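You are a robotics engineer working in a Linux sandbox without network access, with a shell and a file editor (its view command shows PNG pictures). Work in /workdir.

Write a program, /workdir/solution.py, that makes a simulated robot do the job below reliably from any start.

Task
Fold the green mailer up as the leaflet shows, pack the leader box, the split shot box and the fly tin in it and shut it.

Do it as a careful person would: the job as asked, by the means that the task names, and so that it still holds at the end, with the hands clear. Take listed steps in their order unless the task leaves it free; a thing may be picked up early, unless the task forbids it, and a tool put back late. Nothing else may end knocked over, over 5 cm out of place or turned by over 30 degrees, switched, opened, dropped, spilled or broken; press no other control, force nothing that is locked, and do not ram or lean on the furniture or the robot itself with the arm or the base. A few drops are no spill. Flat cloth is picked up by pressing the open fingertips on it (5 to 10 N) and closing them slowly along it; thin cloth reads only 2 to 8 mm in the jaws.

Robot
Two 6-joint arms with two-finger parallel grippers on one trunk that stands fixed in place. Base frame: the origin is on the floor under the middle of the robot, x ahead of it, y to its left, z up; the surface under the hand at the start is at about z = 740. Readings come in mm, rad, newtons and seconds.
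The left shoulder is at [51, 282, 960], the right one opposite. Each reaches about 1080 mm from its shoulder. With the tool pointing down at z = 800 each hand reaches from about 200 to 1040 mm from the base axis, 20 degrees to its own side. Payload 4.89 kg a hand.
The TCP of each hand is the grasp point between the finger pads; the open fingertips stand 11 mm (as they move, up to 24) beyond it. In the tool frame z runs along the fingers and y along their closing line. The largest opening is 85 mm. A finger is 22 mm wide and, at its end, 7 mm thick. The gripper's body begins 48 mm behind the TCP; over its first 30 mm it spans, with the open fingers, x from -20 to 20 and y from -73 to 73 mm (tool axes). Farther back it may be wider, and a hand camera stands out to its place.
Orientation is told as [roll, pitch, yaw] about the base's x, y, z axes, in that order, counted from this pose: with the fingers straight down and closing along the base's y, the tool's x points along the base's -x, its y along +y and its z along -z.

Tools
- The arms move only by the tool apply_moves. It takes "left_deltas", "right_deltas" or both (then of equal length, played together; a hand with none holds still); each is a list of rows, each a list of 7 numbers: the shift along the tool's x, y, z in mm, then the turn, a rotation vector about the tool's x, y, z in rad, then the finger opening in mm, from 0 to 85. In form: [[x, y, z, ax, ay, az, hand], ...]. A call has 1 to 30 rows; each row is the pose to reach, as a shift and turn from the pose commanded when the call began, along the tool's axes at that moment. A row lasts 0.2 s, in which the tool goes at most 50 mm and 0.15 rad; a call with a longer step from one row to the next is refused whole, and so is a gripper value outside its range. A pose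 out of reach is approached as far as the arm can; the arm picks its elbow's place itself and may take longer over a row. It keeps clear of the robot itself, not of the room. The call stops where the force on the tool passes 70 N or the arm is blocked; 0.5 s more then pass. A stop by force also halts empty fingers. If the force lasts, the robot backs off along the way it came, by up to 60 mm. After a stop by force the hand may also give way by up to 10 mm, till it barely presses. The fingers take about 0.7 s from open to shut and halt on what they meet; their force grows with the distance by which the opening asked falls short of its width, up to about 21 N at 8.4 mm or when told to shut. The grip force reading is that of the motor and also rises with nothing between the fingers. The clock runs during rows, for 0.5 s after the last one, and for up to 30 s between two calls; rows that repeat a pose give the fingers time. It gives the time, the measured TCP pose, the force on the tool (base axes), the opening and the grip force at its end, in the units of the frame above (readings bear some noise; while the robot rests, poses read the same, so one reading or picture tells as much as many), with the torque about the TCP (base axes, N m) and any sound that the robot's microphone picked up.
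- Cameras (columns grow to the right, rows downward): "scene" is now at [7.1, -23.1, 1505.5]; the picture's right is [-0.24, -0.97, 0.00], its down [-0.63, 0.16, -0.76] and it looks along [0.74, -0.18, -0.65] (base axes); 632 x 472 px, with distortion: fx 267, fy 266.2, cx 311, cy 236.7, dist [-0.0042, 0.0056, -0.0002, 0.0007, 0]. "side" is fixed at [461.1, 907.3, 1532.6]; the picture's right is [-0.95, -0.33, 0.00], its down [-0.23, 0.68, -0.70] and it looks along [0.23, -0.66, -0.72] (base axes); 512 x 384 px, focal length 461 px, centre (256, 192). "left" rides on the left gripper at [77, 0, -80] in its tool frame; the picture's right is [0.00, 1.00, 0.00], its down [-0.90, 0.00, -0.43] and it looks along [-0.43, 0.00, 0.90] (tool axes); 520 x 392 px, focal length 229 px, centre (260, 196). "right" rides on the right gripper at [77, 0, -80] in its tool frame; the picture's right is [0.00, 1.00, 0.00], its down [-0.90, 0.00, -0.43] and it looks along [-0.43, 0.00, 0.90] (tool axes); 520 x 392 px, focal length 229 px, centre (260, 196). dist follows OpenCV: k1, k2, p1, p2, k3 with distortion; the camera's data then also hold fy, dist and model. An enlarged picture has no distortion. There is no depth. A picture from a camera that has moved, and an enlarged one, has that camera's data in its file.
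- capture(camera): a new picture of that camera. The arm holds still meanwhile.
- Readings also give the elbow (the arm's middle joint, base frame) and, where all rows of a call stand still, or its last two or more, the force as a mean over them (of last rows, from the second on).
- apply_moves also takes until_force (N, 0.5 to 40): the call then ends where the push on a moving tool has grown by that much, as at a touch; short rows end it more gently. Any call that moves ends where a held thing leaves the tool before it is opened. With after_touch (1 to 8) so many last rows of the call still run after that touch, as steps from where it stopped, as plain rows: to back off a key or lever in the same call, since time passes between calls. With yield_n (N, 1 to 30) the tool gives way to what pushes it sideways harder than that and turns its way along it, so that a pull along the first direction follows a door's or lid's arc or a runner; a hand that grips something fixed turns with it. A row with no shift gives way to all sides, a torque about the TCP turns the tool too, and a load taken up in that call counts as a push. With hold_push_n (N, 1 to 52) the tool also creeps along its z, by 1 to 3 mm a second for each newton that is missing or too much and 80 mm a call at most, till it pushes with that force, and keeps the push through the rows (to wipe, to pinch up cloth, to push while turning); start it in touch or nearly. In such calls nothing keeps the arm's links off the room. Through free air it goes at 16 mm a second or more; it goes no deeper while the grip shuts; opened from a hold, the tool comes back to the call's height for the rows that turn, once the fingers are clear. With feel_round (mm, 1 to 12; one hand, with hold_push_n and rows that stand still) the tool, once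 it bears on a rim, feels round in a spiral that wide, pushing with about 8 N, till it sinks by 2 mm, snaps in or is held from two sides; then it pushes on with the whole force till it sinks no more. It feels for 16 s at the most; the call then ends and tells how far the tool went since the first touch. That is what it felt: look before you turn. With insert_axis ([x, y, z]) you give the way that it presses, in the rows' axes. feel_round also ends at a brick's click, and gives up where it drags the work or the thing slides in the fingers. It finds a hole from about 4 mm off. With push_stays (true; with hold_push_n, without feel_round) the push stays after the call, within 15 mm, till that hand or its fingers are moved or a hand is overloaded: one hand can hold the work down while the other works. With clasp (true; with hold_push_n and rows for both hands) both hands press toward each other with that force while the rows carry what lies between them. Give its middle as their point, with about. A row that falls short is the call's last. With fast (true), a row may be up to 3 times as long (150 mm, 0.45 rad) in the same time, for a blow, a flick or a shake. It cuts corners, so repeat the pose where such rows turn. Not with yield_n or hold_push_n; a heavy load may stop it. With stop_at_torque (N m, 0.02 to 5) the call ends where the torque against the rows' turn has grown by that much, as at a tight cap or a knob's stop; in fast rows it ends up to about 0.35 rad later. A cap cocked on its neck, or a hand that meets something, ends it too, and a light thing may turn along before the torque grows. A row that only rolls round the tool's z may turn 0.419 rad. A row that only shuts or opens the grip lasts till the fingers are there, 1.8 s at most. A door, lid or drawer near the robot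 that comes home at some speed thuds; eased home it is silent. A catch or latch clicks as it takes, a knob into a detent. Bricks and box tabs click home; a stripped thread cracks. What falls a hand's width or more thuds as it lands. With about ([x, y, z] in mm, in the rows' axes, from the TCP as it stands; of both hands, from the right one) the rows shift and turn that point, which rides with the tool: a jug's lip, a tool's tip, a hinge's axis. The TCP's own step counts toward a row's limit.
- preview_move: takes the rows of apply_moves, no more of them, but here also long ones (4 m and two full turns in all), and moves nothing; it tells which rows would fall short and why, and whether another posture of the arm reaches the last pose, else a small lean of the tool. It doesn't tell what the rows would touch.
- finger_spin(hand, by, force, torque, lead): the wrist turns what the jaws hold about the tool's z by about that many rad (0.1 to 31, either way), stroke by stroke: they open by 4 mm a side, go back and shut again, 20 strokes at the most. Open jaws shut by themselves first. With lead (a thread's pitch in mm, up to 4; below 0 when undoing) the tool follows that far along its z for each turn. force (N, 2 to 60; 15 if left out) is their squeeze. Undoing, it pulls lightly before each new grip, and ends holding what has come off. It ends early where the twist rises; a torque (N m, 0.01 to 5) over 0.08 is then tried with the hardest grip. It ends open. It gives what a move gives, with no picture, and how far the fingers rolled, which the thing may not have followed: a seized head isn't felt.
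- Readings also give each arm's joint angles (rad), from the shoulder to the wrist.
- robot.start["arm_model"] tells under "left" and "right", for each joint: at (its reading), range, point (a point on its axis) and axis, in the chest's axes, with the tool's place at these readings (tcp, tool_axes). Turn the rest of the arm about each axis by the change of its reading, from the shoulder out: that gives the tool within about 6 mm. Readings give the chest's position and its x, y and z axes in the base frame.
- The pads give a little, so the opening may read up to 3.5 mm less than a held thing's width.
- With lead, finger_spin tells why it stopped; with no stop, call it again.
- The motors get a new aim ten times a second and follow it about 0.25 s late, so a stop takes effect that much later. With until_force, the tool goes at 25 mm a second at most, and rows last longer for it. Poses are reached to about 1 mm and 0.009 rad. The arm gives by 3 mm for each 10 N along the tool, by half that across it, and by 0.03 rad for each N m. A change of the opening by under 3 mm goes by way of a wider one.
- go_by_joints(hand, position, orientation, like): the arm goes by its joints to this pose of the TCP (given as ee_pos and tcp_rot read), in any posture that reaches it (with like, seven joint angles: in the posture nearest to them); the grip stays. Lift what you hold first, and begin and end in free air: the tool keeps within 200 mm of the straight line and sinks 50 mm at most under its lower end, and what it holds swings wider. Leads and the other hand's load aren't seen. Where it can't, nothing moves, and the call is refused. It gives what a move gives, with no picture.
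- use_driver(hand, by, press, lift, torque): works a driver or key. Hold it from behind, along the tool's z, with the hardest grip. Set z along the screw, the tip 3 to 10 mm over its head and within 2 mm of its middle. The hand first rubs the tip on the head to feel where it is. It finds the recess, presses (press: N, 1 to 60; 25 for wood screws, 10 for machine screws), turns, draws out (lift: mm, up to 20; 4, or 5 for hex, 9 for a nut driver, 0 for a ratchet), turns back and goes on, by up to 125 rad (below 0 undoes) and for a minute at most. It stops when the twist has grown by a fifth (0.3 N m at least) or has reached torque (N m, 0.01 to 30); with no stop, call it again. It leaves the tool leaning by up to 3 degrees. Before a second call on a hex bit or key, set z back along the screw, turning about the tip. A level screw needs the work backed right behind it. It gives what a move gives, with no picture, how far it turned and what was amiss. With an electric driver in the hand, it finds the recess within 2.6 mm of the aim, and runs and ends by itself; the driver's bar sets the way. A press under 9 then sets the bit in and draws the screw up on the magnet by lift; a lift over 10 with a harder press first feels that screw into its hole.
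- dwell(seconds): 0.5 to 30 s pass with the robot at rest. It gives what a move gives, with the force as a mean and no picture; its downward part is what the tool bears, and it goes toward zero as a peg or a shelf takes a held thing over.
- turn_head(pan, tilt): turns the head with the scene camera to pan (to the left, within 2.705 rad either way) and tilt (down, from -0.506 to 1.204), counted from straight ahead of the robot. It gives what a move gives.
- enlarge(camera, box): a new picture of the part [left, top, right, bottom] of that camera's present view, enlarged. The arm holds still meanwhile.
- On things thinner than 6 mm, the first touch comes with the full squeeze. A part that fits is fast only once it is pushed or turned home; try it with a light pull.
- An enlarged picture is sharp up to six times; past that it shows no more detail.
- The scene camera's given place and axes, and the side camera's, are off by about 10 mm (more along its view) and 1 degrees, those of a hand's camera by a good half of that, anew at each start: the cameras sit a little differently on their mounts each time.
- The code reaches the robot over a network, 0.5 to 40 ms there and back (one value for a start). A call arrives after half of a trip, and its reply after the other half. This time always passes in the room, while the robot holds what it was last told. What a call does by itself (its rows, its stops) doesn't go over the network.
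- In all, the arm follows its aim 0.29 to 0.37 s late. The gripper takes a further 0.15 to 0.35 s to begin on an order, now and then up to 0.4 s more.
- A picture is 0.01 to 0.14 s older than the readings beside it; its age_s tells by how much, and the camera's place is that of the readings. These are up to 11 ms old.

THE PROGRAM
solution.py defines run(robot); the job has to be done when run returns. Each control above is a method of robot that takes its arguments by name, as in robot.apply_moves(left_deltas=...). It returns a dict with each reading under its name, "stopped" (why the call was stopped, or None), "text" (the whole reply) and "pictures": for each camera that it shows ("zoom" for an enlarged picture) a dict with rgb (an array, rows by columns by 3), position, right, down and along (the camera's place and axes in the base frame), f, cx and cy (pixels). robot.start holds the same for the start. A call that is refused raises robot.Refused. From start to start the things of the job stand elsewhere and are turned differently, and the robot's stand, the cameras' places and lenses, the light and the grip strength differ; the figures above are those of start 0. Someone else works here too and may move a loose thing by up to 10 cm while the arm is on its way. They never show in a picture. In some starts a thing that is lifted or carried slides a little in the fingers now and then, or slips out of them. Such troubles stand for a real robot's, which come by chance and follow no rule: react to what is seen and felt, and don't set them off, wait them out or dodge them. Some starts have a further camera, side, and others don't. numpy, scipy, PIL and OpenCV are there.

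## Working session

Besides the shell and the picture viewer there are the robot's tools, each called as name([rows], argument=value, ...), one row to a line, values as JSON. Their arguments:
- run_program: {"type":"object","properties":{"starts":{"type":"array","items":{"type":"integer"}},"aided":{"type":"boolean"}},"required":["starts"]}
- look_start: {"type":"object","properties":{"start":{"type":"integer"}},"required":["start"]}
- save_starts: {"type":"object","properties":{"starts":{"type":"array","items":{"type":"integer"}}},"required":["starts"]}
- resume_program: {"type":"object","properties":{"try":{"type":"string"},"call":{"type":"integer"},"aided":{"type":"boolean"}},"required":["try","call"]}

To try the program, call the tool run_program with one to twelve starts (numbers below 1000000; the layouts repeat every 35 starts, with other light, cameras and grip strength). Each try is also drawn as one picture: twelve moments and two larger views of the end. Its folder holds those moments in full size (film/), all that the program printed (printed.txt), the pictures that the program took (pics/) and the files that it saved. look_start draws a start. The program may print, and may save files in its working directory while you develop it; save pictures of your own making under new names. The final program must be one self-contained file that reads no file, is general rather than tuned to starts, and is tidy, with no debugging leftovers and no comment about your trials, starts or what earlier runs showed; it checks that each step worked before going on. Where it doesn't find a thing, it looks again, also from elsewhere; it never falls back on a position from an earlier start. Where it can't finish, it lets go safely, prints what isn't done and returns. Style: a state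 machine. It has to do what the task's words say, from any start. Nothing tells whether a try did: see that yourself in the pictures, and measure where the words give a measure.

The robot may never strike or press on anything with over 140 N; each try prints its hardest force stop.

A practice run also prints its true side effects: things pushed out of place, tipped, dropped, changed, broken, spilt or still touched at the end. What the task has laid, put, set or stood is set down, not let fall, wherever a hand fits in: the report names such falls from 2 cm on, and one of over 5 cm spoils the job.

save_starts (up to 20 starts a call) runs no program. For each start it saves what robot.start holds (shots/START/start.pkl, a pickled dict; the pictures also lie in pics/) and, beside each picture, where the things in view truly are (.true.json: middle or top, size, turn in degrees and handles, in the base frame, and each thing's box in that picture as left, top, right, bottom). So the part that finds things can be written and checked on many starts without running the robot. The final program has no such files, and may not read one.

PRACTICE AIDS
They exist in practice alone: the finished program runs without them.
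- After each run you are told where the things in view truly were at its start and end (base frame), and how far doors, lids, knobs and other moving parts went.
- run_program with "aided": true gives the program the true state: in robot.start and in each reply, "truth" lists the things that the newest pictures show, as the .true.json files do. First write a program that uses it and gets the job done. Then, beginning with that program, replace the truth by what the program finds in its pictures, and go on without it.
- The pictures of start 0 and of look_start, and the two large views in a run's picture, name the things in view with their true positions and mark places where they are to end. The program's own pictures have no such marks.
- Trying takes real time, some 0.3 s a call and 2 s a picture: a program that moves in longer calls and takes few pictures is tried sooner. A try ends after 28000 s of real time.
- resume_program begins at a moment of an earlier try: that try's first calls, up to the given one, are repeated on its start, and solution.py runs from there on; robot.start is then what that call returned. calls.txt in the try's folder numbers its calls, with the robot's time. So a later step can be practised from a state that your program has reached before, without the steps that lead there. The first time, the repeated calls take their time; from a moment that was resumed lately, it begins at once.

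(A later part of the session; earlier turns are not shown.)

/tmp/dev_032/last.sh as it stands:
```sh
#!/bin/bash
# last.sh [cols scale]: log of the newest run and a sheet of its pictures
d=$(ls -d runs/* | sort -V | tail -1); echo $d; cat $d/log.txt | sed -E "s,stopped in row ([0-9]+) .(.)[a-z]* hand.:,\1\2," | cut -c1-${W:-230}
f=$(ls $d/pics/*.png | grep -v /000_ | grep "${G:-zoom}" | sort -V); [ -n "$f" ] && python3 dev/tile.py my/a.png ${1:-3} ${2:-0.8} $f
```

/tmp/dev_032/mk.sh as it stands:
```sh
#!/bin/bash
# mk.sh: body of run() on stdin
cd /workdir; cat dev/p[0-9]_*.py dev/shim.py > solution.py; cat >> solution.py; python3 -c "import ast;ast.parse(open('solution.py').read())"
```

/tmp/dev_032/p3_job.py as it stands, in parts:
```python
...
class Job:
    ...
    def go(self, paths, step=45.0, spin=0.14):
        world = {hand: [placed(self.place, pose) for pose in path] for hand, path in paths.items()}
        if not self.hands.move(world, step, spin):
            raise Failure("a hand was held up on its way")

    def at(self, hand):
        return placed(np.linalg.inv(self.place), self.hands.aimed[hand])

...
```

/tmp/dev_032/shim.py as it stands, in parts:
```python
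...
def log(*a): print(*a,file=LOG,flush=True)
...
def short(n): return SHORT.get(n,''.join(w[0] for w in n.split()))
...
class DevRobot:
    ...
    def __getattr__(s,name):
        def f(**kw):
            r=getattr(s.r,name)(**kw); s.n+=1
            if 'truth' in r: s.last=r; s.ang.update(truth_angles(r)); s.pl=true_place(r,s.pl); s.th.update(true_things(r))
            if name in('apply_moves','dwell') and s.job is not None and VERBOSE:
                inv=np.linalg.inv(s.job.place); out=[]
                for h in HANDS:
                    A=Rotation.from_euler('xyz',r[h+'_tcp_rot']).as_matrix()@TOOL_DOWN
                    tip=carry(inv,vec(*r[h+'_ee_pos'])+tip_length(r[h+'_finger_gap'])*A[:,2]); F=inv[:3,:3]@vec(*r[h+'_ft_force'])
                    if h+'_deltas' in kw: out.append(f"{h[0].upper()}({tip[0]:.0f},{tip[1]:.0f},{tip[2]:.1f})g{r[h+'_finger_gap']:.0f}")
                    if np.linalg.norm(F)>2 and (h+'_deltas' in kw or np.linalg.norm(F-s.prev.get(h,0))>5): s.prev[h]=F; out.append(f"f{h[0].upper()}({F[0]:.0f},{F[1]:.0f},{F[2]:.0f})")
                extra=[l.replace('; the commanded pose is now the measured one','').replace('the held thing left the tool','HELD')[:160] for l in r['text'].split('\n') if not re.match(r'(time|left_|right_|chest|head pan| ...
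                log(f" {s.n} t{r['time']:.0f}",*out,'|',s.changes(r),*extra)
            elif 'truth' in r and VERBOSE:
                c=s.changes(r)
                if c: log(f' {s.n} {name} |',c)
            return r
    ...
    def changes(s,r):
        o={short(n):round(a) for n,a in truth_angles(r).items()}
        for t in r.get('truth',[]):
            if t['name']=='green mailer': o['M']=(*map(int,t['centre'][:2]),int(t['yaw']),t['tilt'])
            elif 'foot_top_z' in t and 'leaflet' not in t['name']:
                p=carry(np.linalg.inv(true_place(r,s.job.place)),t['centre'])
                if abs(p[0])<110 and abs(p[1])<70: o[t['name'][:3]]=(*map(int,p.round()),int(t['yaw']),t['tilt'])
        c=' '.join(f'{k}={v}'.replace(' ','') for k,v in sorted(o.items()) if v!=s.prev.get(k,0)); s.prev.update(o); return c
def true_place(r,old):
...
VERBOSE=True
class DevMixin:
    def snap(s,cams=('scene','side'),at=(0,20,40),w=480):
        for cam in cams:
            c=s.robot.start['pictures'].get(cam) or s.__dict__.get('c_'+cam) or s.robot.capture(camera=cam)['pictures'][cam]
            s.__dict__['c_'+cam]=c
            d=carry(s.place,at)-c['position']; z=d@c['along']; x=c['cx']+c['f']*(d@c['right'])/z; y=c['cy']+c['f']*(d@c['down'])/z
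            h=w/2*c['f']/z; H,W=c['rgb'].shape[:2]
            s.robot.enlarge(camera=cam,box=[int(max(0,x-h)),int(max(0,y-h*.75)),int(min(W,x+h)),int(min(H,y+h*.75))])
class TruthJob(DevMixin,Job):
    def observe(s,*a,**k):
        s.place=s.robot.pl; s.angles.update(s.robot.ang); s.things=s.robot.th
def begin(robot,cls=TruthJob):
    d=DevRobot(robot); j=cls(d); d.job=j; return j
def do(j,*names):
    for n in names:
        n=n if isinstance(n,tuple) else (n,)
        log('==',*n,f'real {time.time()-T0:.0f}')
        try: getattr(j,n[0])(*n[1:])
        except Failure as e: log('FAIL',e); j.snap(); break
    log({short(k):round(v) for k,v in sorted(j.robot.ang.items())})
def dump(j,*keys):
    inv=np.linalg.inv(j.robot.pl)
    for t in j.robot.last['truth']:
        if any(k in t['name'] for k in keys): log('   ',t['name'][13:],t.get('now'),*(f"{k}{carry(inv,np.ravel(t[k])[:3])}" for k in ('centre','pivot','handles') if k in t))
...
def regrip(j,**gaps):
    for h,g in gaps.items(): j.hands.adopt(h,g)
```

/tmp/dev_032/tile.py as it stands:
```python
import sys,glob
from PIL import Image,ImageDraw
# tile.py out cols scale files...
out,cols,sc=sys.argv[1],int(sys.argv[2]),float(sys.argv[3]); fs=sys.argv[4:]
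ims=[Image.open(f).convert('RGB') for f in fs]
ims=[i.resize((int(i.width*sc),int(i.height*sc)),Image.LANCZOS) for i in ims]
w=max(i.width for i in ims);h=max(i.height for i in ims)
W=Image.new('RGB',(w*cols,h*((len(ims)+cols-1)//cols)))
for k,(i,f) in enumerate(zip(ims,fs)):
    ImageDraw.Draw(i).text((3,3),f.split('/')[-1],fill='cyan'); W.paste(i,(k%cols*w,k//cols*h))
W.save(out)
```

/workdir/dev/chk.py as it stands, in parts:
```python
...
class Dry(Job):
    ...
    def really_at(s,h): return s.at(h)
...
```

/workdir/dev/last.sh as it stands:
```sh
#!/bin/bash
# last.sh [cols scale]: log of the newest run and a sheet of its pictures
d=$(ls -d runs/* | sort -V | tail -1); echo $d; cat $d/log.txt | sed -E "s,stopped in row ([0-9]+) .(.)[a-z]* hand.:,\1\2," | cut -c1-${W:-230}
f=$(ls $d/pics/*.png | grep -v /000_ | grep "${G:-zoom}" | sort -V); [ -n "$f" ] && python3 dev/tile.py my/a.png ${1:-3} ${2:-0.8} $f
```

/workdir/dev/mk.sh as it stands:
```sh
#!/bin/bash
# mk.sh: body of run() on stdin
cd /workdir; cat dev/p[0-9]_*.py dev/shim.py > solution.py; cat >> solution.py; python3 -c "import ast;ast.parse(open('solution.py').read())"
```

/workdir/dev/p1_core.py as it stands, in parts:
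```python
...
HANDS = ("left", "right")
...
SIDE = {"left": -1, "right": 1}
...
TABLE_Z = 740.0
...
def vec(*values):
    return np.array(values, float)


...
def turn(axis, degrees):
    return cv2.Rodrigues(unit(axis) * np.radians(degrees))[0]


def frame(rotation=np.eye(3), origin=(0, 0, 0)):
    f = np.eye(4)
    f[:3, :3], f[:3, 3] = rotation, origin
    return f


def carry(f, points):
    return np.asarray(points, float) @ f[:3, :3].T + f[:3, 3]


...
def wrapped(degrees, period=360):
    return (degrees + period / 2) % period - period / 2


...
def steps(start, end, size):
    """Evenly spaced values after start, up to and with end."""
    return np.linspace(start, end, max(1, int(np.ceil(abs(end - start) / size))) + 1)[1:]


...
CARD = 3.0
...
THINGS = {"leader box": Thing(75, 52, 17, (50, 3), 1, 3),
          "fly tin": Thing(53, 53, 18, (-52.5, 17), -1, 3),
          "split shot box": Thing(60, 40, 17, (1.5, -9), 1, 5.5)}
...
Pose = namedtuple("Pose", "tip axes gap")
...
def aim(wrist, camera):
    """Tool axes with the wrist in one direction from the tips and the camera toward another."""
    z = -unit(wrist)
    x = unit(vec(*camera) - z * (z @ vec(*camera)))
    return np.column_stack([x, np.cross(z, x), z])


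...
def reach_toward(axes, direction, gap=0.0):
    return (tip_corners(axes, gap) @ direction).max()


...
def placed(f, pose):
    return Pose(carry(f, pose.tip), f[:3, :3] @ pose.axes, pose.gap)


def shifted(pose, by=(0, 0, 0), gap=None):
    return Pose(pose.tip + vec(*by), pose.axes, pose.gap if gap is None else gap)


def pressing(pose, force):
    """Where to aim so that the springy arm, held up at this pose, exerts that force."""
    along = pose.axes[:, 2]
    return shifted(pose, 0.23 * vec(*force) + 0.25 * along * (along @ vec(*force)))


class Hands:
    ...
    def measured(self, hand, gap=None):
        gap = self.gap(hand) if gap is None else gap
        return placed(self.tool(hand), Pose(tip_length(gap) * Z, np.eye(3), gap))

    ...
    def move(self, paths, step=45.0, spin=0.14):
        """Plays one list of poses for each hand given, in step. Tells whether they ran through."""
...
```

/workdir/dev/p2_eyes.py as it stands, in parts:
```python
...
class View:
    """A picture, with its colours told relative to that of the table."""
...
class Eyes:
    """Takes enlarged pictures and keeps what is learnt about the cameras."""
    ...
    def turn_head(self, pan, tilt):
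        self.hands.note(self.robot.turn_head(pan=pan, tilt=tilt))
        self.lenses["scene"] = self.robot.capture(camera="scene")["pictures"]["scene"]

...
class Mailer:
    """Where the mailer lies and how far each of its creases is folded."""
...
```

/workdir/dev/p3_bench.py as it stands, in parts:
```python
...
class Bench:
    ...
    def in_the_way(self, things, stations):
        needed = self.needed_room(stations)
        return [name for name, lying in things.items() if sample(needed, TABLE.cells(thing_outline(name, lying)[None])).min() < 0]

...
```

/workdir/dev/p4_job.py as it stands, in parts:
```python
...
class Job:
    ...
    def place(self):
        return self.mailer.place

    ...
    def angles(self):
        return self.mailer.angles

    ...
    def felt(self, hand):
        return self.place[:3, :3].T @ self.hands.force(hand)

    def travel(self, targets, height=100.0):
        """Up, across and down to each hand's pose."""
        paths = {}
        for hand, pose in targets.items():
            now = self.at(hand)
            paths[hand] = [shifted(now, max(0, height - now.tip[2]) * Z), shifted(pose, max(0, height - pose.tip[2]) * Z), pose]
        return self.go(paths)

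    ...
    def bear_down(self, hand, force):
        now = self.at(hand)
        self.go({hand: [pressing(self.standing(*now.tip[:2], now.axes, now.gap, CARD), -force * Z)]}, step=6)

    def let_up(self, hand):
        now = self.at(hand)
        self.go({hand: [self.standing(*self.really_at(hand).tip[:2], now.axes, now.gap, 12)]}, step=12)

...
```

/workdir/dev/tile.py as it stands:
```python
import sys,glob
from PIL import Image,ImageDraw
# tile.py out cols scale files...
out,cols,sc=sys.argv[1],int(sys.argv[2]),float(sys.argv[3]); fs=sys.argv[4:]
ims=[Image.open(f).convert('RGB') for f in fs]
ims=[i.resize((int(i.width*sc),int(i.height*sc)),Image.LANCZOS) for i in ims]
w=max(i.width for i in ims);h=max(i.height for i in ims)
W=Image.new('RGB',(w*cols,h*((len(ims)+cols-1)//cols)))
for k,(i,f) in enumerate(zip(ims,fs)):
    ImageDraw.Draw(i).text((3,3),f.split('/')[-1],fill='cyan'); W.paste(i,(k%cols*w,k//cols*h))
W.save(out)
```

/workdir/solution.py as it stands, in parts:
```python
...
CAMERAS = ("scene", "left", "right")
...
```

```bash
cd /workdir && python3 - <<'E'
p='dev/shim.py'; s=open(p).read()
i=s.index('class TruthJob'); k=s.index('def begin')
s=s[:i]+'''import pickle,os,traceback
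TAG=['start']; REC=[0]
def perr(m,pl):
    d=np.linalg.inv(pl)@m; return vec(d[0,3],d[1,3],np.degrees(np.arctan2(d[1,0],d[0,0])))
_View=View.__init__
def _keep(s,camera,picture,wood,mounts): _View(s,camera,picture,wood,mounts); s.picture=picture
View.__init__=_keep
_view=Eyes.view
def _rec(s,camera,points):
    v=_view(s,camera,points); R=s.robot; REC[0]+=1
    pic={k:x for k,x in v.picture.items() if k!='rgb'}; pic['png']=cv2.imencode('.png',v.picture['rgb'])[1]; m=R.job.mailer
    pickle.dump(dict(tag=TAG[0],n=R.n,camera=camera,pic=pic,mounts=dict(s.mounts),wood=s.wood[camera],pl=R.pl,ang=dict(R.ang),th=dict(R.th),raw=R.last.get('truth'),belief=m and (m.x,m.y,m.yaw,m.angles),things=dict(R.job.things),hands={h:tuple(s.hands.measured(h)) for h in HANDS}),open(f'v{REC[0]:03d}.pkl','wb'))
    return v
Eyes.view=_rec
class TruthJob(DevMixin,Job):
    def truth(s):
        p=s.robot.pl; s.mailer=Mailer(p[0,3],p[1,3],np.degrees(np.arctan2(p[1,0],p[0,0])),s.robot.ang)
    def observe(s,*a,**k):
        TAG[0]='after '+TAG[0]; Job.observe(s); s.truth()
        log('>>',TAG[0],vec(s.mailer.x,s.mailer.y,s.mailer.yaw),' '.join(f'{short(k)}={v:.0f}' for k,v in s.angles.items() if abs(v-s.__dict__.setdefault('told',{}).get(k,0))>2.5)); s.told=dict(s.angles)
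    def terr(s,n):
        e=perr(s.things[n],s.robot.th[n]); e[2]=wrapped(e[2],180)*(n!='fly tin'); return e
    def survey(s):
        Job.survey(s); log('>> survey',perr(s.place,s.robot.pl),*[f'{n[0]}{s.terr(n)}' for n in s.things if n in s.robot.th],'goal',s.goal[:2],s.slide_plan[0],len(s.slide_plan[1]))
    def calibrate(s):
        Job.calibrate(s); log('>> calib',perr(s.place,s.robot.pl)); s.truth()
    def look_closely(s,hand,name,margin):
        ok=Job.look_closely(s,hand,name,margin); log('>> close',name,margin,ok,s.terr(name)); s.things[name]=s.robot.th[name]; return True
'''+s[k:]
s=s.replace("""        try: getattr(j,n[0])(*n[1:])
        except Failure as e: log('FAIL',e); j.snap(); break
    log({short(k):round(v) for k,v in sorted(j.robot.ang.items())})
""","""        if n[0]!='observe': TAG[0]=' '.join(map(str,n))
        try: getattr(j,n[0])(*n[1:])
        except Failure as e: log('>> FAIL',e); j.snap(('scene',)); return False
        except Exception: log('>> CRASH',traceback.format_exc()); return False
    return True
""")
s=s.replace("c=s.robot.start['pictures'].get(cam) or","c=s.eyes.lenses.get(cam) or")
s=s.replace("""                if abs(p[0])<110 and abs(p[1])<70: o[t['name'][:3]]=(*map(int,p.round()),int(t['yaw']),t['tilt'])
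        c=' '.join(f'{k}={v}'.replace(' ','') for k,v in sorted(o.items()) if v!=s.prev.get(k,0)); s.prev.update(o); return c""","""                if t['name'] in THINGS: o[t['name'][:3]]=(*map(int,p.round() if abs(p[0])<110 and abs(p[1])<70 else t['centre']),int(t['yaw']),t['tilt'])
        o={k:v for k,v in o.items() if np.abs(np.subtract(v,s.prev.get(k,0))).max()>1}
        c=' '.join(f'{k}={v}'.replace(' ','') for k,v in sorted(o.items())); s.prev.update(o); return c""")
s=s.replace("true_place(r,s.job.place)","s.pl").replace("inv=np.linalg.inv(s.job.place); out","inv=np.linalg.inv(s.pl); out")
open(p,'w').write(s)
E
cat > dev/run_a.txt <<'E'
def stage0(j):
    j.eyes.turn_head(0,0.85)
    for _ in range(8):
        if not do(j,'survey'): return
        st=j.slide_plan[1]; way=j.bench.in_the_way(j.things,st)
        if way: ok=do(j,('park',way[0]))
        elif np.linalg.norm((st[0]-st[-1])*(1,1,4))>20: ok=do(j,'slide')
        else: return do(j,'calibrate','observe')
        if not ok: return
def run(robot):
    j=begin(robot)
    if not stage0(j): return
    S=[['raise_front_wall'],['raise_back_wall'],[('fold_ears','right')],[('fold_ears','left')],['straighten_walls']]
    for h in ('right','left'): S+=[[('raise_side',h)],[('crease_top',h)],[('roll_side',h),('seat_tab',h)]]
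    S+=[[('pack',n)] for n in THINGS]+[[('fold_wing','right')],[('fold_wing','left')],[('fold_flap','left')],[('shut_lid','left')]]
    for s in S[:NST]:
        if not do(j,*s,'observe'): return
E
(cat dev/run_a.txt; echo NST=0) | dev/mk.sh
```

```text
(no output)
```

run_program(starts=[2], aided=true)

```text
start 2: the program ran to its end; ended at 175 s after 79 calls; force stops 0; side effects: none; picture: runs/033_start2/film.png
truly, at the start (base frame, mm): green mailer middle [805.0, -32.0, 741.0], turned 80.0 degrees; leader box middle [713.0, -408.0, 748.0], turned -128.0 degrees; green mailer inside top [801.0, -32.0, 743.0], turned 80.0 degrees; split shot box middle [834.0, -323.0, 748.0], turned 2.0 degrees; fly tin middle [583.0, 183.0, 749.0], turned 17.0 degrees; green mailer tuck flap middle [566.0, 9.0, 741.0], turned to -0.0 degrees (shut 90.0, open 0.0); green mailer right lid wing middle [662.0, 104.0, 741.0], turned to 0.0 degrees (shut 90.0, open 0.0); green mailer left inner wall middle [770.0, -228.0, 741.0], turned to -0.0 degrees (shut 90.0, open 0.0); green mailer lid middle [642.0, -4.0, 741.0], turned to -0.0 degrees (shut 90.0, open 0.0); green mailer left lid wing middle [624.0, -113.0, 741.0], turned to 0.0 degrees (shut 90.0, open 0.0); green mailer left back ear middle [704.0, -134.0, 741.0], turned to 0.0 degrees (shut 90.0, open 0.0); green mailer left wall top middle [776.0, -195.0, 741.0], turned to -0.0 degrees (shut 90.0, open 0.0); green mailer right back ear middle [744.0, 97.0, 741.0], turned to 0.0 degrees (shut 90.0, open 0.0); green mailer left outer wall middle [782.0, -161.0, 741.0], turned to -0.0 degrees (shut 90.0, open 0.0); green mailer back wall middle [723.0, -18.0, 741.0], turned to -0.0 degrees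 (shut 90.0, open 0.0); green mailer right outer wall middle [827.0, 96.0, 741.0], turned to -0.0 degrees (shut 90.0, open 0.0)
truly, at the end (base frame, mm): green mailer middle [707.0, -8.0, 741.0], turned 58.0 degrees; leader box middle [713.0, -408.0, 748.0], turned -128.0 degrees; green mailer inside top [703.0, -6.0, 743.0], turned 58.0 degrees; split shot box middle [834.0, -323.0, 748.0], turned 2.0 degrees; fly tin middle [607.0, 340.0, 749.0], turned 10.0 degrees; green mailer back wall middle [636.0, 36.0, 741.0], turned to -0.0 degrees (shut 90.0, open 0.0); green mailer left back ear middle [575.0, -64.0, 742.0], turned to 0.4 degrees (shut 90.0, open 0.0); green mailer lid middle [567.0, 79.0, 742.0], turned to 0.0 degrees (shut 90.0, open 0.0); green mailer left outer wall middle [638.0, -118.0, 742.0], turned to 0.0 degrees (shut 90.0, open 0.0); green mailer left lid wing middle [509.0, -14.0, 742.0], turned to 0.4 degrees (shut 90.0, open 0.0); green mailer left wall top middle [619.0, -148.0, 742.0], turned to 0.0 degrees (shut 90.0, open 0.0); green mailer right back ear middle [699.0, 135.0, 742.0], turned to 0.5 degrees (shut 90.0, open 0.0); green mailer front wall middle [777.0, -51.0, 742.0], turned to 0.1 degrees (shut 90.0, open 0.0); green mailer left front ear middle [714.0, -151.0, 742.0], turned to 0.1 degrees (shut 90.0, open 0.0); green mailer right lid wing middle [625.0, 173.0, 742.0], turned to 0.4 degrees (shut 90.0, open 0.0); green mailer right outer wall middle [775.0, 103.0, 742.0], turned to 0.0 degrees (shut 90.0, open 0.0)
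truly, parts that move: green mailer tuck flap turns from 90 (shut) to 0 (open) degrees: -0 at the start, -0 to -0 on the way, 0 at the end; green mailer right lid wing turns from 90 (shut) to 0 (open) degrees: 0 at the start, 0 to 0.4 on the way, 0.4 at the end; green mailer left inner wall turns from 90 (shut) to 0 (open) degrees: -0 at the start, -0 to -0 on the way, 0 at the end; green mailer lid turns from 90 (shut) to 0 (open) degrees: -0 at the start, -0 to 0.1 on the way, 0 at the end; green mailer left lid wing turns from 90 (shut) to 0 (open) degrees: 0 at the start, 0 to 0.4 on the way, 0.4 at the end; green mailer left back ear turns from 90 (shut) to 0 (open) degrees: 0 at the start, 0 to 0.5 on the way, 0.4 at the end; green mailer left wall top turns from 90 (shut) to 0 (open) degrees: -0 at the start, -0 to -0 on the way, 0 at the end; green mailer right back ear turns from 90 (shut) to 0 (open) degrees: 0 at the start, 0 to 0.5 on the way, 0.5 at the end
```

```bash
cd /workdir && W=200 dev/last.sh 5 0.42
```

```text
runs/033_start2
 1 turn_head | M=(805,-32,80,0) fly=(583,183,749,17,0) lea=(713,-408,748,-128,0) spl=(834,-323,748,2,0)
== survey real 2
 3 t3 L(310,384,409.2)g85 R(-359,267,409.0)g85 | 
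 5 t6 R(-24,154,270.2)g85 | 
>> survey [-3.8  4.5 -0.3] l[ 7.   1.4 -1.3] f[3.9 0.  0. ] s[-1.  -3.4 -2. ] goal [671.   0.] right 43
== park fly tin real 9
 7 t9 L(177,255,102.5)g77 | 
>> close fly tin 160 True [10.5  3.6 -0. ]
>> close fly tin 65 True [11.7  2.6  0. ]
 10 t10 L(173,260,37.6)g77 | 
 11 t12 L(173,258,8.2)g52 | 
 12 t13 L(174,260,31.8)g52 | fly=(582,183,773,17,0)
 13 t15 L(333,263,31.6)g52 | fly=(606,340,772,10,0)
 14 t17 L(334,261,5.7)g71 | fly=(607,340,749,10,0)
 15 t18 L(332,264,107.7)g71 | 
== survey real 21
 16 t21 L(310,385,410.3)g85 R(-361,264,409.7)g85 | 
>> survey [-4.5  4.7 -0.1] l[7.5 1.4 1.1] f[5.5 1.9 0. ] s[-1.  -3.4 -2. ] goal [671.   0.] right 43
== slide real 26
 18 t26 L(311,384,410.4)g85 R(-5,4,14.7)g76 | 
 19 t27 R(-4,4,2.7)g78 fR(-2,1,12) | 
 20 t28 R(-4,16,3.5)g76 fR(0,-1,3) | M=(783,-28,80,0) 6r HELD
 21 t36 L(284,376,410.4)g85 R(-28,89,-0.8)g80 fR(-3,-1,8) | M=(772,-31,75,0)
 22 t38 L(267,358,410.3)g85 R(-17,116,-0.6)g80 fR(-1,-4,10) | M=(749,-18,74,0)
 23 t39 R(-18,118,4.4)g78 |  2r HELD
 24 t40 L(268,359,410.3)g85 R(-18,116,12.1)g77 | 
 25 t42 R(-18,116,130.8)g77 | 
== survey real 51
 26 t45 L(269,357,410.3)g85 R(-386,170,409.2)g85 | 
>> survey [-4.2  3.5 -0.4] l[ 7.4  1.5 -0.7] f[5.5 1.9 0. ] s[-1.  -3.4 -2. ] goal [671.   0.] right 40
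== slide real 55
 28 t49 L(268,359,410.5)g85 R(-5,5,12.9)g76 | 
 29 t51 R(-4,4,2.9)g78 fR(-3,2,13) | 
 30 t58 R(-38,57,0.4)g79 fR(-2,-1,8) | M=(749,-23,72,0)
 31 t61 R(-25,93,1.5)g78 fR(-1,-3,9) | M=(730,-8,71,0)
 32 t62 R(-25,94,5.9)g85 |  2r HELD
 33 t63 L(246,350,410.5)g85 R(-25,94,11.9)g76 | 
 34 t64 R(-25,94,132.4)g76 | 
== survey real 77
 35 t68 L(247,349,410.4)g85 R(-396,127,410.6)g86 | 
>> survey [-3.9  3.8 -0.3] l[ 7.4  2.  -0.3] f[5.5 1.9 0. ] s[-1.  -3.4 -2. ] goal [671.   0.] right 39
== slide real 80
 37 t72 L(246,351,410.5)g85 R(-5,4,17.2)g76 | 
 38 t73 R(-4,3,2.8)g78 fR(-2,1,11) | 
 39 t80 R(-34,57,0.7)g79 fR(-1,-3,9) | M=(729,-9,69,0)
 40 t82 R(-26,84,2.8)g78 fR(1,-4,10) | M=(720,-7,68,0)
 41 t84 R(-26,84,5.2)g67 |  2r HELD
 42 t84 L(232,352,409.2)g85 R(-25,82,12.0)g77 | 
 43 t86 R(-25,84,134.6)g77 | 
== survey real 102
 44 t89 L(231,353,409.6)g85 R(-399,99,409.5)g85 | 
>> survey [-3.6  3.7 -0. ] l[7.  1.6 1.1] f[5.5 1.9 0. ] s[-1.  -3.4 -2. ] goal [671.   0.] right 38
== slide real 108
 46 t94 L(231,352,409.6)g85 R(-3,2,14.0)g77 | 
 47 t95 R(-3,3,2.9)g78 fR(-3,2,11) | 
 48 t102 R(-34,53,0.9)g79 fR(-2,-3,7) | M=(725,-8,66,0)
 49 t104 R(-28,76,2.7)g78 fR(1,-2,16) | M=(716,-6,65,0)
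 50 t105 R(-29,78,7.2)g86 |  2r HELD
 51 t106 L(215,359,409.6)g85 R(-29,75,11.0)g76 | 
 52 t108 R(-30,77,131.5)g76 | 
== survey real 127
 53 t111 L(213,360,410.2)g85 R(-403,73,409.0)g85 | 
>> survey [-4.4  3.2  0.3] l[7.5 1.6 1.1] f[5.5 1.9 0. ] s[-1.  -3.4 -2. ] goal [671.   0.] right 39
== slide real 131
 55 t115 L(216,359,410.3)g85 R(-6,4,15.3)g76 | 
 56 t117 R(-5,4,3.0)g78 fR(-4,2,13) | 
 57 t124 R(-44,46,0.7)g79 fR(-0,-2,8) | M=(723,-21,64,0)
 58 t126 R(-30,74,1.1)g79 fR(-0,-2,7) | M=(712,-7,63,0)
 59 t128 R(-30,76,10.5)g85 |  2r HELD
 60 t128 L(205,364,410.2)g84 R(-30,75,12.4)g77 | 
 61 t130 R(-30,74,131.3)g76 | 
== survey real 151
 62 t133 L(204,364,410.0)g84 R(-402,56,410.1)g85 | 
>> survey [-4.3  2.6 -0.1] l[7.3 1.2 1.1] f[5.5 1.9 0. ] s[-1.  -3.4 -2. ] goal [671.   0.] right 38
== slide real 156
 64 t137 L(204,364,410.3)g85 R(-6,3,14.0)g76 | 
 65 t139 R(-5,2,2.9)g79 fR(-3,1,13) | 
 66 t146 R(-42,45,0.8)g79 fR(-1,-2,6) | M=(721,-21,62,0)
 67 t148 R(-32,70,0.6)g78 fR(-1,-3,8) | M=(709,-8,60,0)
 68 t149 R(-33,71,6.8)g85 |  2r HELD
 69 t151 L(188,371,410.1)g85 R(-32,69,11.9)g76 | 
 70 t152 R(-31,70,131.5)g76 | 
== survey real 178
 71 t155 L(186,372,410.2)g85 R(-403,33,410.4)g85 | 
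>> survey [-4.6  2.   0.3] l[7.8 1.6 0.1] f[5.5 1.9 0. ] s[-1.  -3.4 -2. ] goal [671.   0.] right 38
== slide real 182
 73 t159 L(188,371,410.4)g86 R(-5,1,13.8)g76 | 
 74 t162 R(-4,1,3.0)g78 fR(-3,1,16) | 
 75 t168 R(-43,41,0.6)g79 fR(1,-2,8) | M=(718,-21,59,0)
 76 t171 R(-33,67,0.5)g79 fR(-0,-3,8) | M=(707,-8,58,0)
 77 t172 R(-35,68,6.1)g85 |  2r HELD
 78 t173 L(175,377,410.5)g85 R(-33,68,12.7)g76 | 
 79 t175 R(-32,68,134.8)g76 | 
```

```bash
cd /workdir && dev/mk.sh <<'E'
def run(robot):
    global VERBOSE
    j=begin(robot); j.robot.capture(camera='scene'); j.truth(); VERBOSE=False; h='right'; k=1
    for force,gap,step in ((30,60,8),(30,60,20),(15,60,8),(30,76,8),(30,0,8),(45,60,8)):
        for kind in ('move','turn'):
          for sg in (1,-1):
            j.truth(); g=Pose(CARD*Z,aim(Z,Y),gap); j.travel({h:shifted(g,10*Z)},height=15); j.bear_down(h,force); f0=j.felt(h); a=j.at(h); P=j.place.copy()
            goal=shifted(a,(0,60*sg,0)) if kind=='move' else placed(frame(turn(Z,25*sg)),a)
            try: j.go({h:[goal]},step=step,spin=step/200)
            except Failure: log('fail')
            log(force,gap,step,kind,sg,'moved',perr(j.robot.pl,P),'f0',f0,'f',j.felt(h),'z',round(j.really_at(h).tip[2],1),'gap',j.hands.gap(h),'tq',j.hands.reading[h+'_ft_torque'])
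            j.let_up(h)
E
```

```text
(no output)
```

resume_program(try="033_start2", call=16, aided=true)

```text
start 2: the program crashed; ended at 21 s after 0 calls; force stops 0; side effects: none; picture: runs/034_start2/film.png
truly, at the start (base frame, mm): green mailer middle [805.0, -32.0, 741.0], turned 80.0 degrees; leader box middle [713.0, -408.0, 748.0], turned -128.0 degrees; green mailer inside top [801.0, -32.0, 743.0], turned 80.0 degrees; split shot box middle [834.0, -323.0, 748.0], turned 2.0 degrees; fly tin middle [583.0, 183.0, 749.0], turned 17.0 degrees; green mailer tuck flap middle [566.0, 9.0, 741.0], turned to -0.0 degrees (shut 90.0, open 0.0); green mailer right lid wing middle [662.0, 104.0, 741.0], turned to 0.0 degrees (shut 90.0, open 0.0); green mailer left inner wall middle [770.0, -228.0, 741.0], turned to -0.0 degrees (shut 90.0, open 0.0); green mailer lid middle [642.0, -4.0, 741.0], turned to -0.0 degrees (shut 90.0, open 0.0); green mailer left lid wing middle [624.0, -113.0, 741.0], turned to 0.0 degrees (shut 90.0, open 0.0); green mailer left back ear middle [704.0, -134.0, 741.0], turned to 0.0 degrees (shut 90.0, open 0.0); green mailer left wall top middle [776.0, -195.0, 741.0], turned to -0.0 degrees (shut 90.0, open 0.0); green mailer right back ear middle [744.0, 97.0, 741.0], turned to 0.0 degrees (shut 90.0, open 0.0); green mailer left outer wall middle [782.0, -161.0, 741.0], turned to -0.0 degrees (shut 90.0, open 0.0); green mailer back wall middle [723.0, -18.0, 741.0], turned to -0.0 degrees (shut 90.0, open 0.0); green mailer right outer wall middle [827.0, 96.0, 741.0], turned to -0.0 degrees (shut 90.0, open 0.0)
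truly, at the end (base frame, mm): green mailer middle [805.0, -32.0, 741.0], turned 80.0 degrees; leader box middle [713.0, -408.0, 748.0], turned -128.0 degrees; green mailer inside top [801.0, -32.0, 743.0], turned 80.0 degrees; split shot box middle [834.0, -323.0, 748.0], turned 2.0 degrees; fly tin middle [607.0, 340.0, 749.0], turned 10.0 degrees
truly, parts that move: green mailer tuck flap turns from 90 (shut) to 0 (open) degrees: -0 at the start, -0 to -0 on the way, -0 at the end; green mailer right lid wing turns from 90 (shut) to 0 (open) degrees: 0 at the start, 0 to 0 on the way, 0 at the end; green mailer left inner wall turns from 90 (shut) to 0 (open) degrees: -0 at the start, -0 to -0 on the way, -0 at the end; green mailer lid turns from 90 (shut) to 0 (open) degrees: -0 at the start, -0 to -0 on the way, -0 at the end; green mailer left lid wing turns from 90 (shut) to 0 (open) degrees: 0 at the start, 0 to 0 on the way, 0 at the end; green mailer left back ear turns from 90 (shut) to 0 (open) degrees: 0 at the start, 0 to 0 on the way, 0 at the end; green mailer left wall top turns from 90 (shut) to 0 (open) degrees: -0 at the start, -0 to -0 on the way, -0 at the end; green mailer right back ear turns from 90 (shut) to 0 (open) degrees: 0 at the start, 0 to 0 on the way, 0 at the end
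Traceback (most recent call last):
  File "solution.py", line 1330, in run
    j=begin(robot); j.robot.capture(camera='scene'); j.truth(); VERBOSE=False; h='right'; k=1
  File "solution.py", line 1306, in begin
    d=DevRobot(robot); j=cls(d); d.job=j; return j
                         ~~~^^^
  File "solution.py", line 736, in __init__
    self.eyes = Eyes(robot, self.hands)
                ~~~~^^^^^^^^^^^^^^^^^^^
  File "solution.py", line 338, in __init__
    self.seats = {hand: np.linalg.inv(hands.tool(hand)) @ camera_frame(self.lenses[hand]) for hand in HANDS}
                                                                       ~~~~~~~~~~~^^^^^^
KeyError: 'left'
```

```bash
cd /workdir && cat $(ls -d runs/* | sort -V | tail -1)/log.txt
```

```text
(no output)
```

```bash
cd /workdir && sed -n '/^def run(robot)/,$p' solution.py > /tmp/run.txt && python3 - <<'E'
p='dev/shim.py'; s=open(p).read()
s=s.replace("    d=DevRobot(robot); j=cls(d)","""    d=DevRobot(robot)
    if 'left' not in d.start['pictures']: d.start=dict(d.start,pictures={c:d.capture(camera=c)['pictures'][c] for c in CAMERAS[::-1]})
    j=cls(d)""")
open(p,'w').write(s)
E
dev/mk.sh < /tmp/run.txt
```

```text
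(no output)
```

resume_program(try="033_start2", call=16, aided=true)

```text
start 2: the program ran to its end; ended at 214 s after 118 calls; force stops 3, the hardest at 70 N; side effects: none; picture: runs/035_start2/film.png
truly, at the start (base frame, mm): green mailer middle [805.0, -32.0, 741.0], turned 80.0 degrees; leader box middle [713.0, -408.0, 748.0], turned -128.0 degrees; green mailer inside top [801.0, -32.0, 743.0], turned 80.0 degrees; split shot box middle [834.0, -323.0, 748.0], turned 2.0 degrees; fly tin middle [583.0, 183.0, 749.0], turned 17.0 degrees; green mailer tuck flap middle [566.0, 9.0, 741.0], turned to -0.0 degrees (shut 90.0, open 0.0); green mailer right lid wing middle [662.0, 104.0, 741.0], turned to 0.0 degrees (shut 90.0, open 0.0); green mailer left inner wall middle [770.0, -228.0, 741.0], turned to -0.0 degrees (shut 90.0, open 0.0); green mailer lid middle [642.0, -4.0, 741.0], turned to -0.0 degrees (shut 90.0, open 0.0); green mailer left lid wing middle [624.0, -113.0, 741.0], turned to 0.0 degrees (shut 90.0, open 0.0); green mailer left back ear middle [704.0, -134.0, 741.0], turned to 0.0 degrees (shut 90.0, open 0.0); green mailer left wall top middle [776.0, -195.0, 741.0], turned to -0.0 degrees (shut 90.0, open 0.0); green mailer right back ear middle [744.0, 97.0, 741.0], turned to 0.0 degrees (shut 90.0, open 0.0); green mailer left outer wall middle [782.0, -161.0, 741.0], turned to -0.0 degrees (shut 90.0, open 0.0); green mailer back wall middle [723.0, -18.0, 741.0], turned to -0.0 degrees (shut 90.0, open 0.0); green mailer right outer wall middle [827.0, 96.0, 741.0], turned to -0.0 degrees (shut 90.0, open 0.0)
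truly, at the end (base frame, mm): green mailer middle [712.0, -5.0, 741.0], turned 83.0 degrees; green mailer inside top [708.0, -4.0, 743.0], turned 83.0 degrees; split shot box middle [834.0, -323.0, 748.0], turned 2.0 degrees; fly tin middle [607.0, 340.0, 749.0], turned 10.0 degrees; green mailer front wall middle [794.0, -15.0, 742.0], turned to 0.9 degrees (shut 90.0, open 0.0); green mailer back wall middle [630.0, 5.0, 742.0], turned to 0.1 degrees (shut 90.0, open 0.0); green mailer left outer wall middle [697.0, -134.0, 742.0], turned to 0.6 degrees (shut 90.0, open 0.0); green mailer right outer wall middle [728.0, 124.0, 742.0], turned to 0.2 degrees (shut 90.0, open 0.0); green mailer left front ear middle [779.0, -131.0, 742.0], turned to 0.8 degrees (shut 90.0, open 0.0); green mailer right front ear middle [807.0, 102.0, 742.0], turned to 0.8 degrees (shut 90.0, open 0.0); green mailer left back ear middle [617.0, -112.0, 742.0], turned to 1.2 degrees (shut 90.0, open 0.0); green mailer right back ear middle [645.0, 122.0, 742.0], turned to 0.9 degrees (shut 90.0, open 0.0); green mailer lid middle [549.0, 15.0, 742.0], turned to -0.2 degrees (shut 90.0, open 0.0); green mailer left wall top middle [693.0, -168.0, 742.0], turned to -0.1 degrees (shut 90.0, open 0.0); green mailer right wall top middle [732.0, 159.0, 742.0], turned to -0.1 degrees (shut 90.0, open 0.0); green mailer left lid wing middle [536.0, -94.0, 742.0], turned to 0.4 degrees (shut 90.0, open 0.0)
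truly, parts that move: green mailer tuck flap turns from 90 (shut) to 0 (open) degrees: -0 at the start, -0 to -0 on the way, -0 at the end; green mailer right lid wing turns from 90 (shut) to 0 (open) degrees: 0 at the start, 0 to 0 on the way, 0 at the end; green mailer left inner wall turns from 90 (shut) to 0 (open) degrees: -0 at the start, -0 to -0 on the way, -0 at the end; green mailer lid turns from 90 (shut) to 0 (open) degrees: -0 at the start, -0.3 to -0 on the way, -0.2 at the end; green mailer left lid wing turns from 90 (shut) to 0 (open) degrees: 0 at the start, 0 to 0.4 on the way, 0.4 at the end; green mailer left back ear turns from 90 (shut) to 0 (open) degrees: 0 at the start, 0 to 1.2 on the way, 1.2 at the end; green mailer left wall top turns from 90 (shut) to 0 (open) degrees: -0 at the start, -0.1 to -0 on the way, -0.1 at the end; green mailer right back ear turns from 90 (shut) to 0 (open) degrees: 0 at the start, 0 to 1 on the way, 0.9 at the end
```

```bash
cd /workdir && cat $(ls -d runs/* | sort -V | tail -1)/log.txt
```

```text
 1 capture | M=(805,-32,80,0) fly=(607,340,749,10,0) lea=(713,-408,748,-128,0) spl=(834,-323,748,2,0)
30 60 8 move 1 moved [-0.2 44.5  1.3] f0 [ 0.3  5.4 28. ] f [ 0.8 -3.   9.1] z -6.5 gap 66.1 tq [0.03, -0.02, 0.06]
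30 60 8 move -1 moved [  2.3 -46.3   0. ] f0 [-1.7  4.  23.5] f [-1.7  4.4  8. ] z -5.4 gap 65.9 tq [-0.03, 0.0, 0.01]
30 60 8 turn 1 moved [ 0.1 -0.7  0.2] f0 [-0.7  3.6 21.1] f [ 1.5  1.2 18.4] z 1.3 gap 63.5 tq [0.14, 0.1, -0.28]
30 60 8 turn -1 moved [ 0.1 -0.6  0. ] f0 [-0.6  7.6 25.2] f [-3.3 -0.4 19.5] z 1.2 gap 64.0 tq [-0.13, 0.13, 0.28]
30 60 20 move 1 moved [ 0.  49.4  1.3] f0 [-1.2  7.1 25.4] f [-0.5 -3.7 13.3] z -3.1 gap 65.7 tq [0.01, -0.05, 0.0]
fail
30 60 20 move -1 moved [ 2.6 -9.6  0.1] f0 [-1.5  4.9 26.3] f [0.1 0.7 4.3] z 2.3 gap 60.0 tq [-0.01, 0.01, -0.01]
30 60 20 turn 1 moved [ 0.2 -0.1  0.2] f0 [-2.4  7.1 29.2] f [ 5.5 -3.7 22.5] z 1.1 gap 65.5 tq [0.26, 0.07, -0.27]
30 60 20 turn -1 moved [ 0.2  0.3 -0.1] f0 [-1.8  6.7 24.8] f [-4.3 -3.5 22.4] z 2.0 gap 64.0 tq [-0.18, 0.05, 0.28]
15 60 8 move 1 moved [ 0.7 44.4 -0. ] f0 [-1.5  2.9 11.5] f [ 0.1 -3.7  8.1] z 2.3 gap 61.3 tq [-0.01, -0.04, 0.02]
15 60 8 move -1 moved [  1.5 -45.7   0.1] f0 [-0.8  3.8 12.2] f [-0.4  4.6  9.7] z 0.9 gap 63.1 tq [0.04, 0.07, -0.02]
15 60 8 turn 1 moved [ 0.2 -0.1  0.2] f0 [-0.4  4.  12. ] f [ 1.8 -1.  11.5] z 2.9 gap 61.2 tq [0.13, 0.12, -0.23]
15 60 8 turn -1 moved [ 0.1  0.2 -0.1] f0 [-1.7  3.2 13. ] f [-1.7 -2.3 12.3] z 2.5 gap 61.4 tq [-0.1, 0.01, 0.21]
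30 76 8 move 1 moved [ 1.2 51.5  0.4] f0 [-1.3  6.8 23.2] f [-0.8 -3.5  8.2] z -4.2 gap 81.7 tq [-0.02, -0.03, 0.09]
30 76 8 move -1 moved [  1.7 -48.1   0. ] f0 [-2.4  7.4 25.9] f [1.2 1.9 7.2] z -6.1 gap 81.9 tq [0.06, 0.01, -0.03]
30 76 8 turn 1 moved [0. 0. 0.] f0 [-2.1  7.3 26.8] f [ 0.5  0.5 16.5] z -0.4 gap 81.9 tq [0.01, 0.04, -0.22]
30 76 8 turn -1 moved [0. 0. 0.] f0 [-2.   6.8 26.9] f [-0.8  0.3 17.1] z -0.6 gap 82.1 tq [-0.02, 0.03, 0.24]
30 0 8 move 1 moved [ 1.4 33.4 -0.4] f0 [-3.7  4.2 24.1] f [-0.8 -7.1 21.8] z 2.6 gap 0.4 tq [-0.05, -0.08, 0.02]
fail
30 0 8 move -1 moved [  2.  -16.6  -0. ] f0 [-3.4  5.3 25.2] f [0.3 0.  2.7] z 3.0 gap 0.4 tq [0.0, 0.01, -0.06]
30 0 8 turn 1 moved [ 0.  -0.1 -0.1] f0 [-3.9  8.4 30.2] f [ 2.2  1.8 28.4] z 2.7 gap 0.4 tq [0.03, 0.18, -0.19]
30 0 8 turn -1 moved [ 0.  -0.3  0.1] f0 [-5.5  8.4 29.8] f [-1.7  2.4 26.9] z 2.7 gap 0.4 tq [0.01, 0.05, 0.18]
45 60 8 move 1 moved [ 0.9 38.4 -0.1] f0 [-3.6 11.6 40.7] f [-0.1 -3.8  7.7] z -11.4 gap 74.0 tq [0.02, 0.05, 0.04]
fail
45 60 8 move -1 moved [-0.2 -2.  -0. ] f0 [-3.5 10.8 42.2] f [-0.1  2.5  8.5] z 2.2 gap 60.6 tq [-0.02, 0.08, 0.01]
45 60 8 turn 1 moved [ 0.  -0.1  0.1] f0 [-4.1 11.8 42.9] f [-0.3 -0.1  9.4] z -10.0 gap 82.8 tq [-0.03, 0.05, -0.1]
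45 60 8 turn -1 moved [ 0.  -0.1  0.1] f0 [-3.7 12.5 41.9] f [ 0.2 -3.7  9.9] z -8.7 gap 76.9 tq [0.02, -0.07, 0.03]
```

```bash
cd /workdir; dev/mk.sh <<'E'
def run(robot):
    global VERBOSE
    j=begin(robot); j.truth(); VERBOSE=False; H=j.hands
    def pose(h,c,a,z,r):
        s=SIDE[h]; R=turn(Z,a); A=aim((-0.15,-s*0.15,1),R@-X)
        return Pose(vec(*c[:2],TABLE_Z+z+reach_toward(A,-Z))+R@vec(0,-s*r,0),A,0)
    first=True
    for kind,force,step,hp,r in (('m-100',8,20,0,95),('t-',8,20,0,95),('t+',8,40,0,95),('t-',14,20,0,95),('t+',5,20,0,95),('t-',5,20,1,95),('t+',8,10,0,95),('m70',8,20,0,95),('m-70',5,20,1,95),('m70',5,20,1,95),('t-',8,20,0,115),('t-',8,20,0,115)):
        j.truth(); c=carry(j.place,(0,20,0)); P=j.place.copy(); c1=c; a0=a1=0
        if kind[0]=='m': c1=c+float(kind[1:])*X
        else: a1=40 if kind[1]=='+' else -40; a0=-a1
        H.move({h:[pose(h,c,a0,100,r)]*first+[pose(h,c,a0,14,r)] for h in HANDS}); first=False
        H.move({h:[pressing(pose(h,c,a0,3,r),-force*Z)] for h in HANDS},6); f0=[H.force(h)[2] for h in HANDS]; t0=[carry(np.linalg.inv(P),H.measured(h).tip) for h in HANDS]
        if hp:
            am=j.robot.apply_moves; j.robot.apply_moves=lambda **k:am(hold_push_n=force,**k)
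        n=max(np.linalg.norm(c1-c),np.radians(abs(a1-a0))*r)/step
        ok=H.move({h:[pressing(pose(h,c+t*(c1-c),a0+t*(a1-a0),3,r),-force*Z) for t in steps(0,1,1/n)] for h in HANDS})
        if hp:
            del j.robot.apply_moves; regrip(j,left=0,right=0); log([l for l in H.reading['text'].split('\n') if not re.match('time|left_|right_|chest|head',l)])
        Q=j.robot.pl
        log(kind,force,step,hp,r,ok,'moved',(carry(Q,(0,20,0))-c)[:2],perr(Q,P)[2].round(),'f0',f0,'f',*[H.force(h) for h in HANDS],'slip',*[carry(np.linalg.inv(Q),H.measured(h).tip)-t for h,t in zip(HANDS,t0)])
        H.move({h:[pose(h,c1,a1,16,r)] for h in HANDS},12)
E
```

```text
(no output)
```

resume_program(try="033_start2", call=16, aided=true)

```text
start 2: the program ran to its end; ended at 101 s after 51 calls; force stops 1, the hardest at 70 N; side effects: none; picture: runs/036_start2/film.png
truly, at the start (base frame, mm): green mailer middle [805.0, -32.0, 741.0], turned 80.0 degrees; leader box middle [713.0, -408.0, 748.0], turned -128.0 degrees; green mailer inside top [801.0, -32.0, 743.0], turned 80.0 degrees; split shot box middle [834.0, -323.0, 748.0], turned 2.0 degrees; fly tin middle [583.0, 183.0, 749.0], turned 17.0 degrees; green mailer tuck flap middle [566.0, 9.0, 741.0], turned to -0.0 degrees (shut 90.0, open 0.0); green mailer right lid wing middle [662.0, 104.0, 741.0], turned to 0.0 degrees (shut 90.0, open 0.0); green mailer left inner wall middle [770.0, -228.0, 741.0], turned to -0.0 degrees (shut 90.0, open 0.0); green mailer lid middle [642.0, -4.0, 741.0], turned to -0.0 degrees (shut 90.0, open 0.0); green mailer left lid wing middle [624.0, -113.0, 741.0], turned to 0.0 degrees (shut 90.0, open 0.0); green mailer left back ear middle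 [704.0, -134.0, 741.0], turned to 0.0 degrees (shut 90.0, open 0.0); green mailer left wall top middle [776.0, -195.0, 741.0], turned to -0.0 degrees (shut 90.0, open 0.0); green mailer right back ear middle [744.0, 97.0, 741.0], turned to 0.0 degrees (shut 90.0, open 0.0); green mailer left outer wall middle [782.0, -161.0, 741.0], turned to -0.0 degrees (shut 90.0, open 0.0); green mailer back wall middle [723.0, -18.0, 741.0], turned to -0.0 degrees (shut 90.0, open 0.0); green mailer right outer wall middle [827.0, 96.0, 741.0], turned to -0.0 degrees (shut 90.0, open 0.0)
truly, at the end (base frame, mm): green mailer middle [779.0, -48.0, 742.0], turned -12.0 degrees; leader box middle [713.0, -408.0, 748.0], turned -128.0 degrees; green mailer inside top [779.0, -44.0, 743.0], turned -12.0 degrees; split shot box middle [834.0, -323.0, 748.0], turned 2.0 degrees; fly tin middle [607.0, 340.0, 749.0], turned 10.0 degrees; green mailer left front ear middle [647.0, -104.0, 742.0], turned to 0.9 degrees (shut 90.0, open 0.0); green mailer lid middle [812.0, 113.0, 742.0], turned to 0.0 degrees (shut 90.0, open 0.0); green mailer back wall middle [795.0, 33.0, 742.0], turned to -0.0 degrees (shut 90.0, open 0.0); green mailer front wall middle [762.0, -129.0, 742.0], turned to 0.0 degrees (shut 90.0, open 0.0); green mailer right lid wing middle [919.0, 91.0, 742.0], turned to 0.8 degrees (shut 90.0, open 0.0); green mailer left outer wall middle [651.0, -22.0, 742.0], turned to 0.0 degrees (shut 90.0, open 0.0); green mailer right back ear middle [910.0, 8.0, 742.0], turned to 1.2 degrees (shut 90.0, open 0.0); green mailer left wall top middle [617.0, -15.0, 742.0], turned to 0.3 degrees (shut 90.0, open 0.0); green mailer tuck flap middle [827.0, 189.0, 742.0],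 turned to 0.5 degrees (shut 90.0, open 0.0); green mailer left lid wing middle [704.0, 135.0, 742.0], turned to 1.0 degrees (shut 90.0, open 0.0); green mailer left inner wall middle [584.0, -8.0, 742.0], turned to 0.1 degrees (shut 90.0, open 0.0)
truly, parts that move: green mailer tuck flap turns from 90 (shut) to 0 (open) degrees: -0 at the start, -0 to 0.5 on the way, 0.5 at the end; green mailer right lid wing turns from 90 (shut) to 0 (open) degrees: 0 at the start, 0 to 0.8 on the way, 0.8 at the end; green mailer left inner wall turns from 90 (shut) to 0 (open) degrees: -0 at the start, -0 to 0.1 on the way, 0.1 at the end; green mailer lid turns from 90 (shut) to 0 (open) degrees: -0 at the start, -0 to 0.2 on the way, 0 at the end; green mailer left lid wing turns from 90 (shut) to 0 (open) degrees: 0 at the start, 0 to 1.1 on the way, 1 at the end; green mailer left back ear turns from 90 (shut) to 0 (open) degrees: 0 at the start, 0 to 1.3 on the way, 1.2 at the end; green mailer left wall top turns from 90 (shut) to 0 (open) degrees: -0 at the start, -0.1 to 0.3 on the way, 0.3 at the end; green mailer right back ear turns from 90 (shut) to 0 (open) degrees: 0 at the start, 0 to 1.3 on the way, 1.2 at the end
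```

```bash
cd /workdir && cat $(ls -d runs/* | sort -V | tail -1)/log.txt | cut -c1-260
```

```text
 1 capture | M=(805,-32,80,0) fly=(607,340,749,10,0) lea=(713,-408,748,-128,0) spl=(834,-323,748,2,0)
m-100 8 20 0 95 True moved [-72.4   0.8] 1.0 f0 [np.float64(8.3), np.float64(6.9)] f [ 3.5 -0.8  6.6] [3.4 0.5 7.7] slip [-2.8 23.  -0.1] [-4.3 26.9  0.1]
t- 8 20 0 95 True moved [12.6 -6.5] -44.0 f0 [np.float64(6.0), np.float64(8.1)] f [-5.7  3.4 13.1] [ 1.9 -0.7  5.6] slip [ 23.7 -37.3   1.7] [-36.6  61.4  -1.5]
t+ 8 40 0 95 False moved [-7.6  1.8] 28.0 f0 [np.float64(7.4), np.float64(8.0)] f [ 0.5 -0.6 -0.3] [-0.1 -0.3  1.1] slip [-13.9  23.3   0.1] [ 15.8 -37.6   1.4]
t- 14 20 0 95 True moved [16.3 -3.2] -39.0 f0 [np.float64(13.0), np.float64(10.0)] f [-5.4  3.  13.6] [ 4.9 -3.3 12. ] slip [ 33.  -36.3   1.9] [-56.6  56.6  -1.9]
t+ 5 20 0 95 True moved [-8.1 -5.6] 29.0 f0 [np.float64(4.7), np.float64(5.2)] f [2.2 0.2 5. ] [-2.3 -1.4  5.1] slip [-52.3  50.4  -1.6] [ 72.6 -55.3   1.3]
["left joints allow a turn about the tool's z of: [2.618, -3.316]", "right joints allow a turn about the tool's z of: [2.094, -3.84]", 'stops so far: 1, the hardest at 70 N']
t- 5 20 1 95 True moved [-33.9  17.5] -23.0 f0 [np.float64(4.5), np.float64(1.8)] f [0.7 0.1 0. ] [ 2.  -0.8  6.2] slip [ 85.2 -94.8   2.1] [-46.2  29.7  -1.8]
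t+ 8 10 0 95 True moved [11.5  6. ] 43.0 f0 [np.float64(4.8), np.float64(11.8)] f [2.4 2.5 6.2] [-6.1 -3.  14.9] slip [-44.5  57.8  -1.6] [ 26.7 -39.9   1.8]
m70 8 20 0 95 True moved [54.3  1.7] 2.0 f0 [np.float64(4.5), np.float64(10.4)] f [-2.4 -1.1  7.1] [-4.7  1.  10.5] slip [  2.9 -17.8  -0.2] [ 2.3 -9.3 -0.1]
["left joints allow a turn about the tool's z of: [3.316, -2.618]", "right joints allow a turn about the tool's z of: [2.793, -3.316]", 'stops so far: 1, the hardest at 70 N']
m-70 5 20 1 95 True moved [-51.6  -0.4] -1.0 f0 [np.float64(3.0), np.float64(9.6)] f [ 3.9  0.4 10.7] [ 4.2 -1.  10.3] slip [-4.5 16.3 -0.7] [-2.9 13.8  0. ]
["left joints allow a turn about the tool's z of: [3.316, -2.793]", "right joints allow a turn about the tool's z of: [2.793, -3.142]", 'stops so far: 1, the hardest at 70 N']
m70 5 20 1 95 True moved [41.2  0.3] 1.0 f0 [np.float64(11.9), np.float64(11.6)] f [ 0.  -0.5  0. ] [ 0.  -0.3  2. ] slip [  7.3 -29.5   1.4] [  4.2 -24.6   0.7]
t- 8 20 0 115 True moved [14.9 -7.6] -54.0 f0 [np.float64(6.6), np.float64(5.5)] f [-3.   2.8  9.8] [ 1.2 -2.5  5.2] slip [ 22.4 -26.2   1.3] [-43.6  52.2  -1.6]
t- 8 20 0 115 True moved [22.8 -5.6] -35.0 f0 [np.float64(6.2), np.float64(4.9)] f [-4.1  1.8  9.3] [ 0.9 -0.9  4.7] slip [63.9 -7.7  1.7] [-112.    10.    -1.4]
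```

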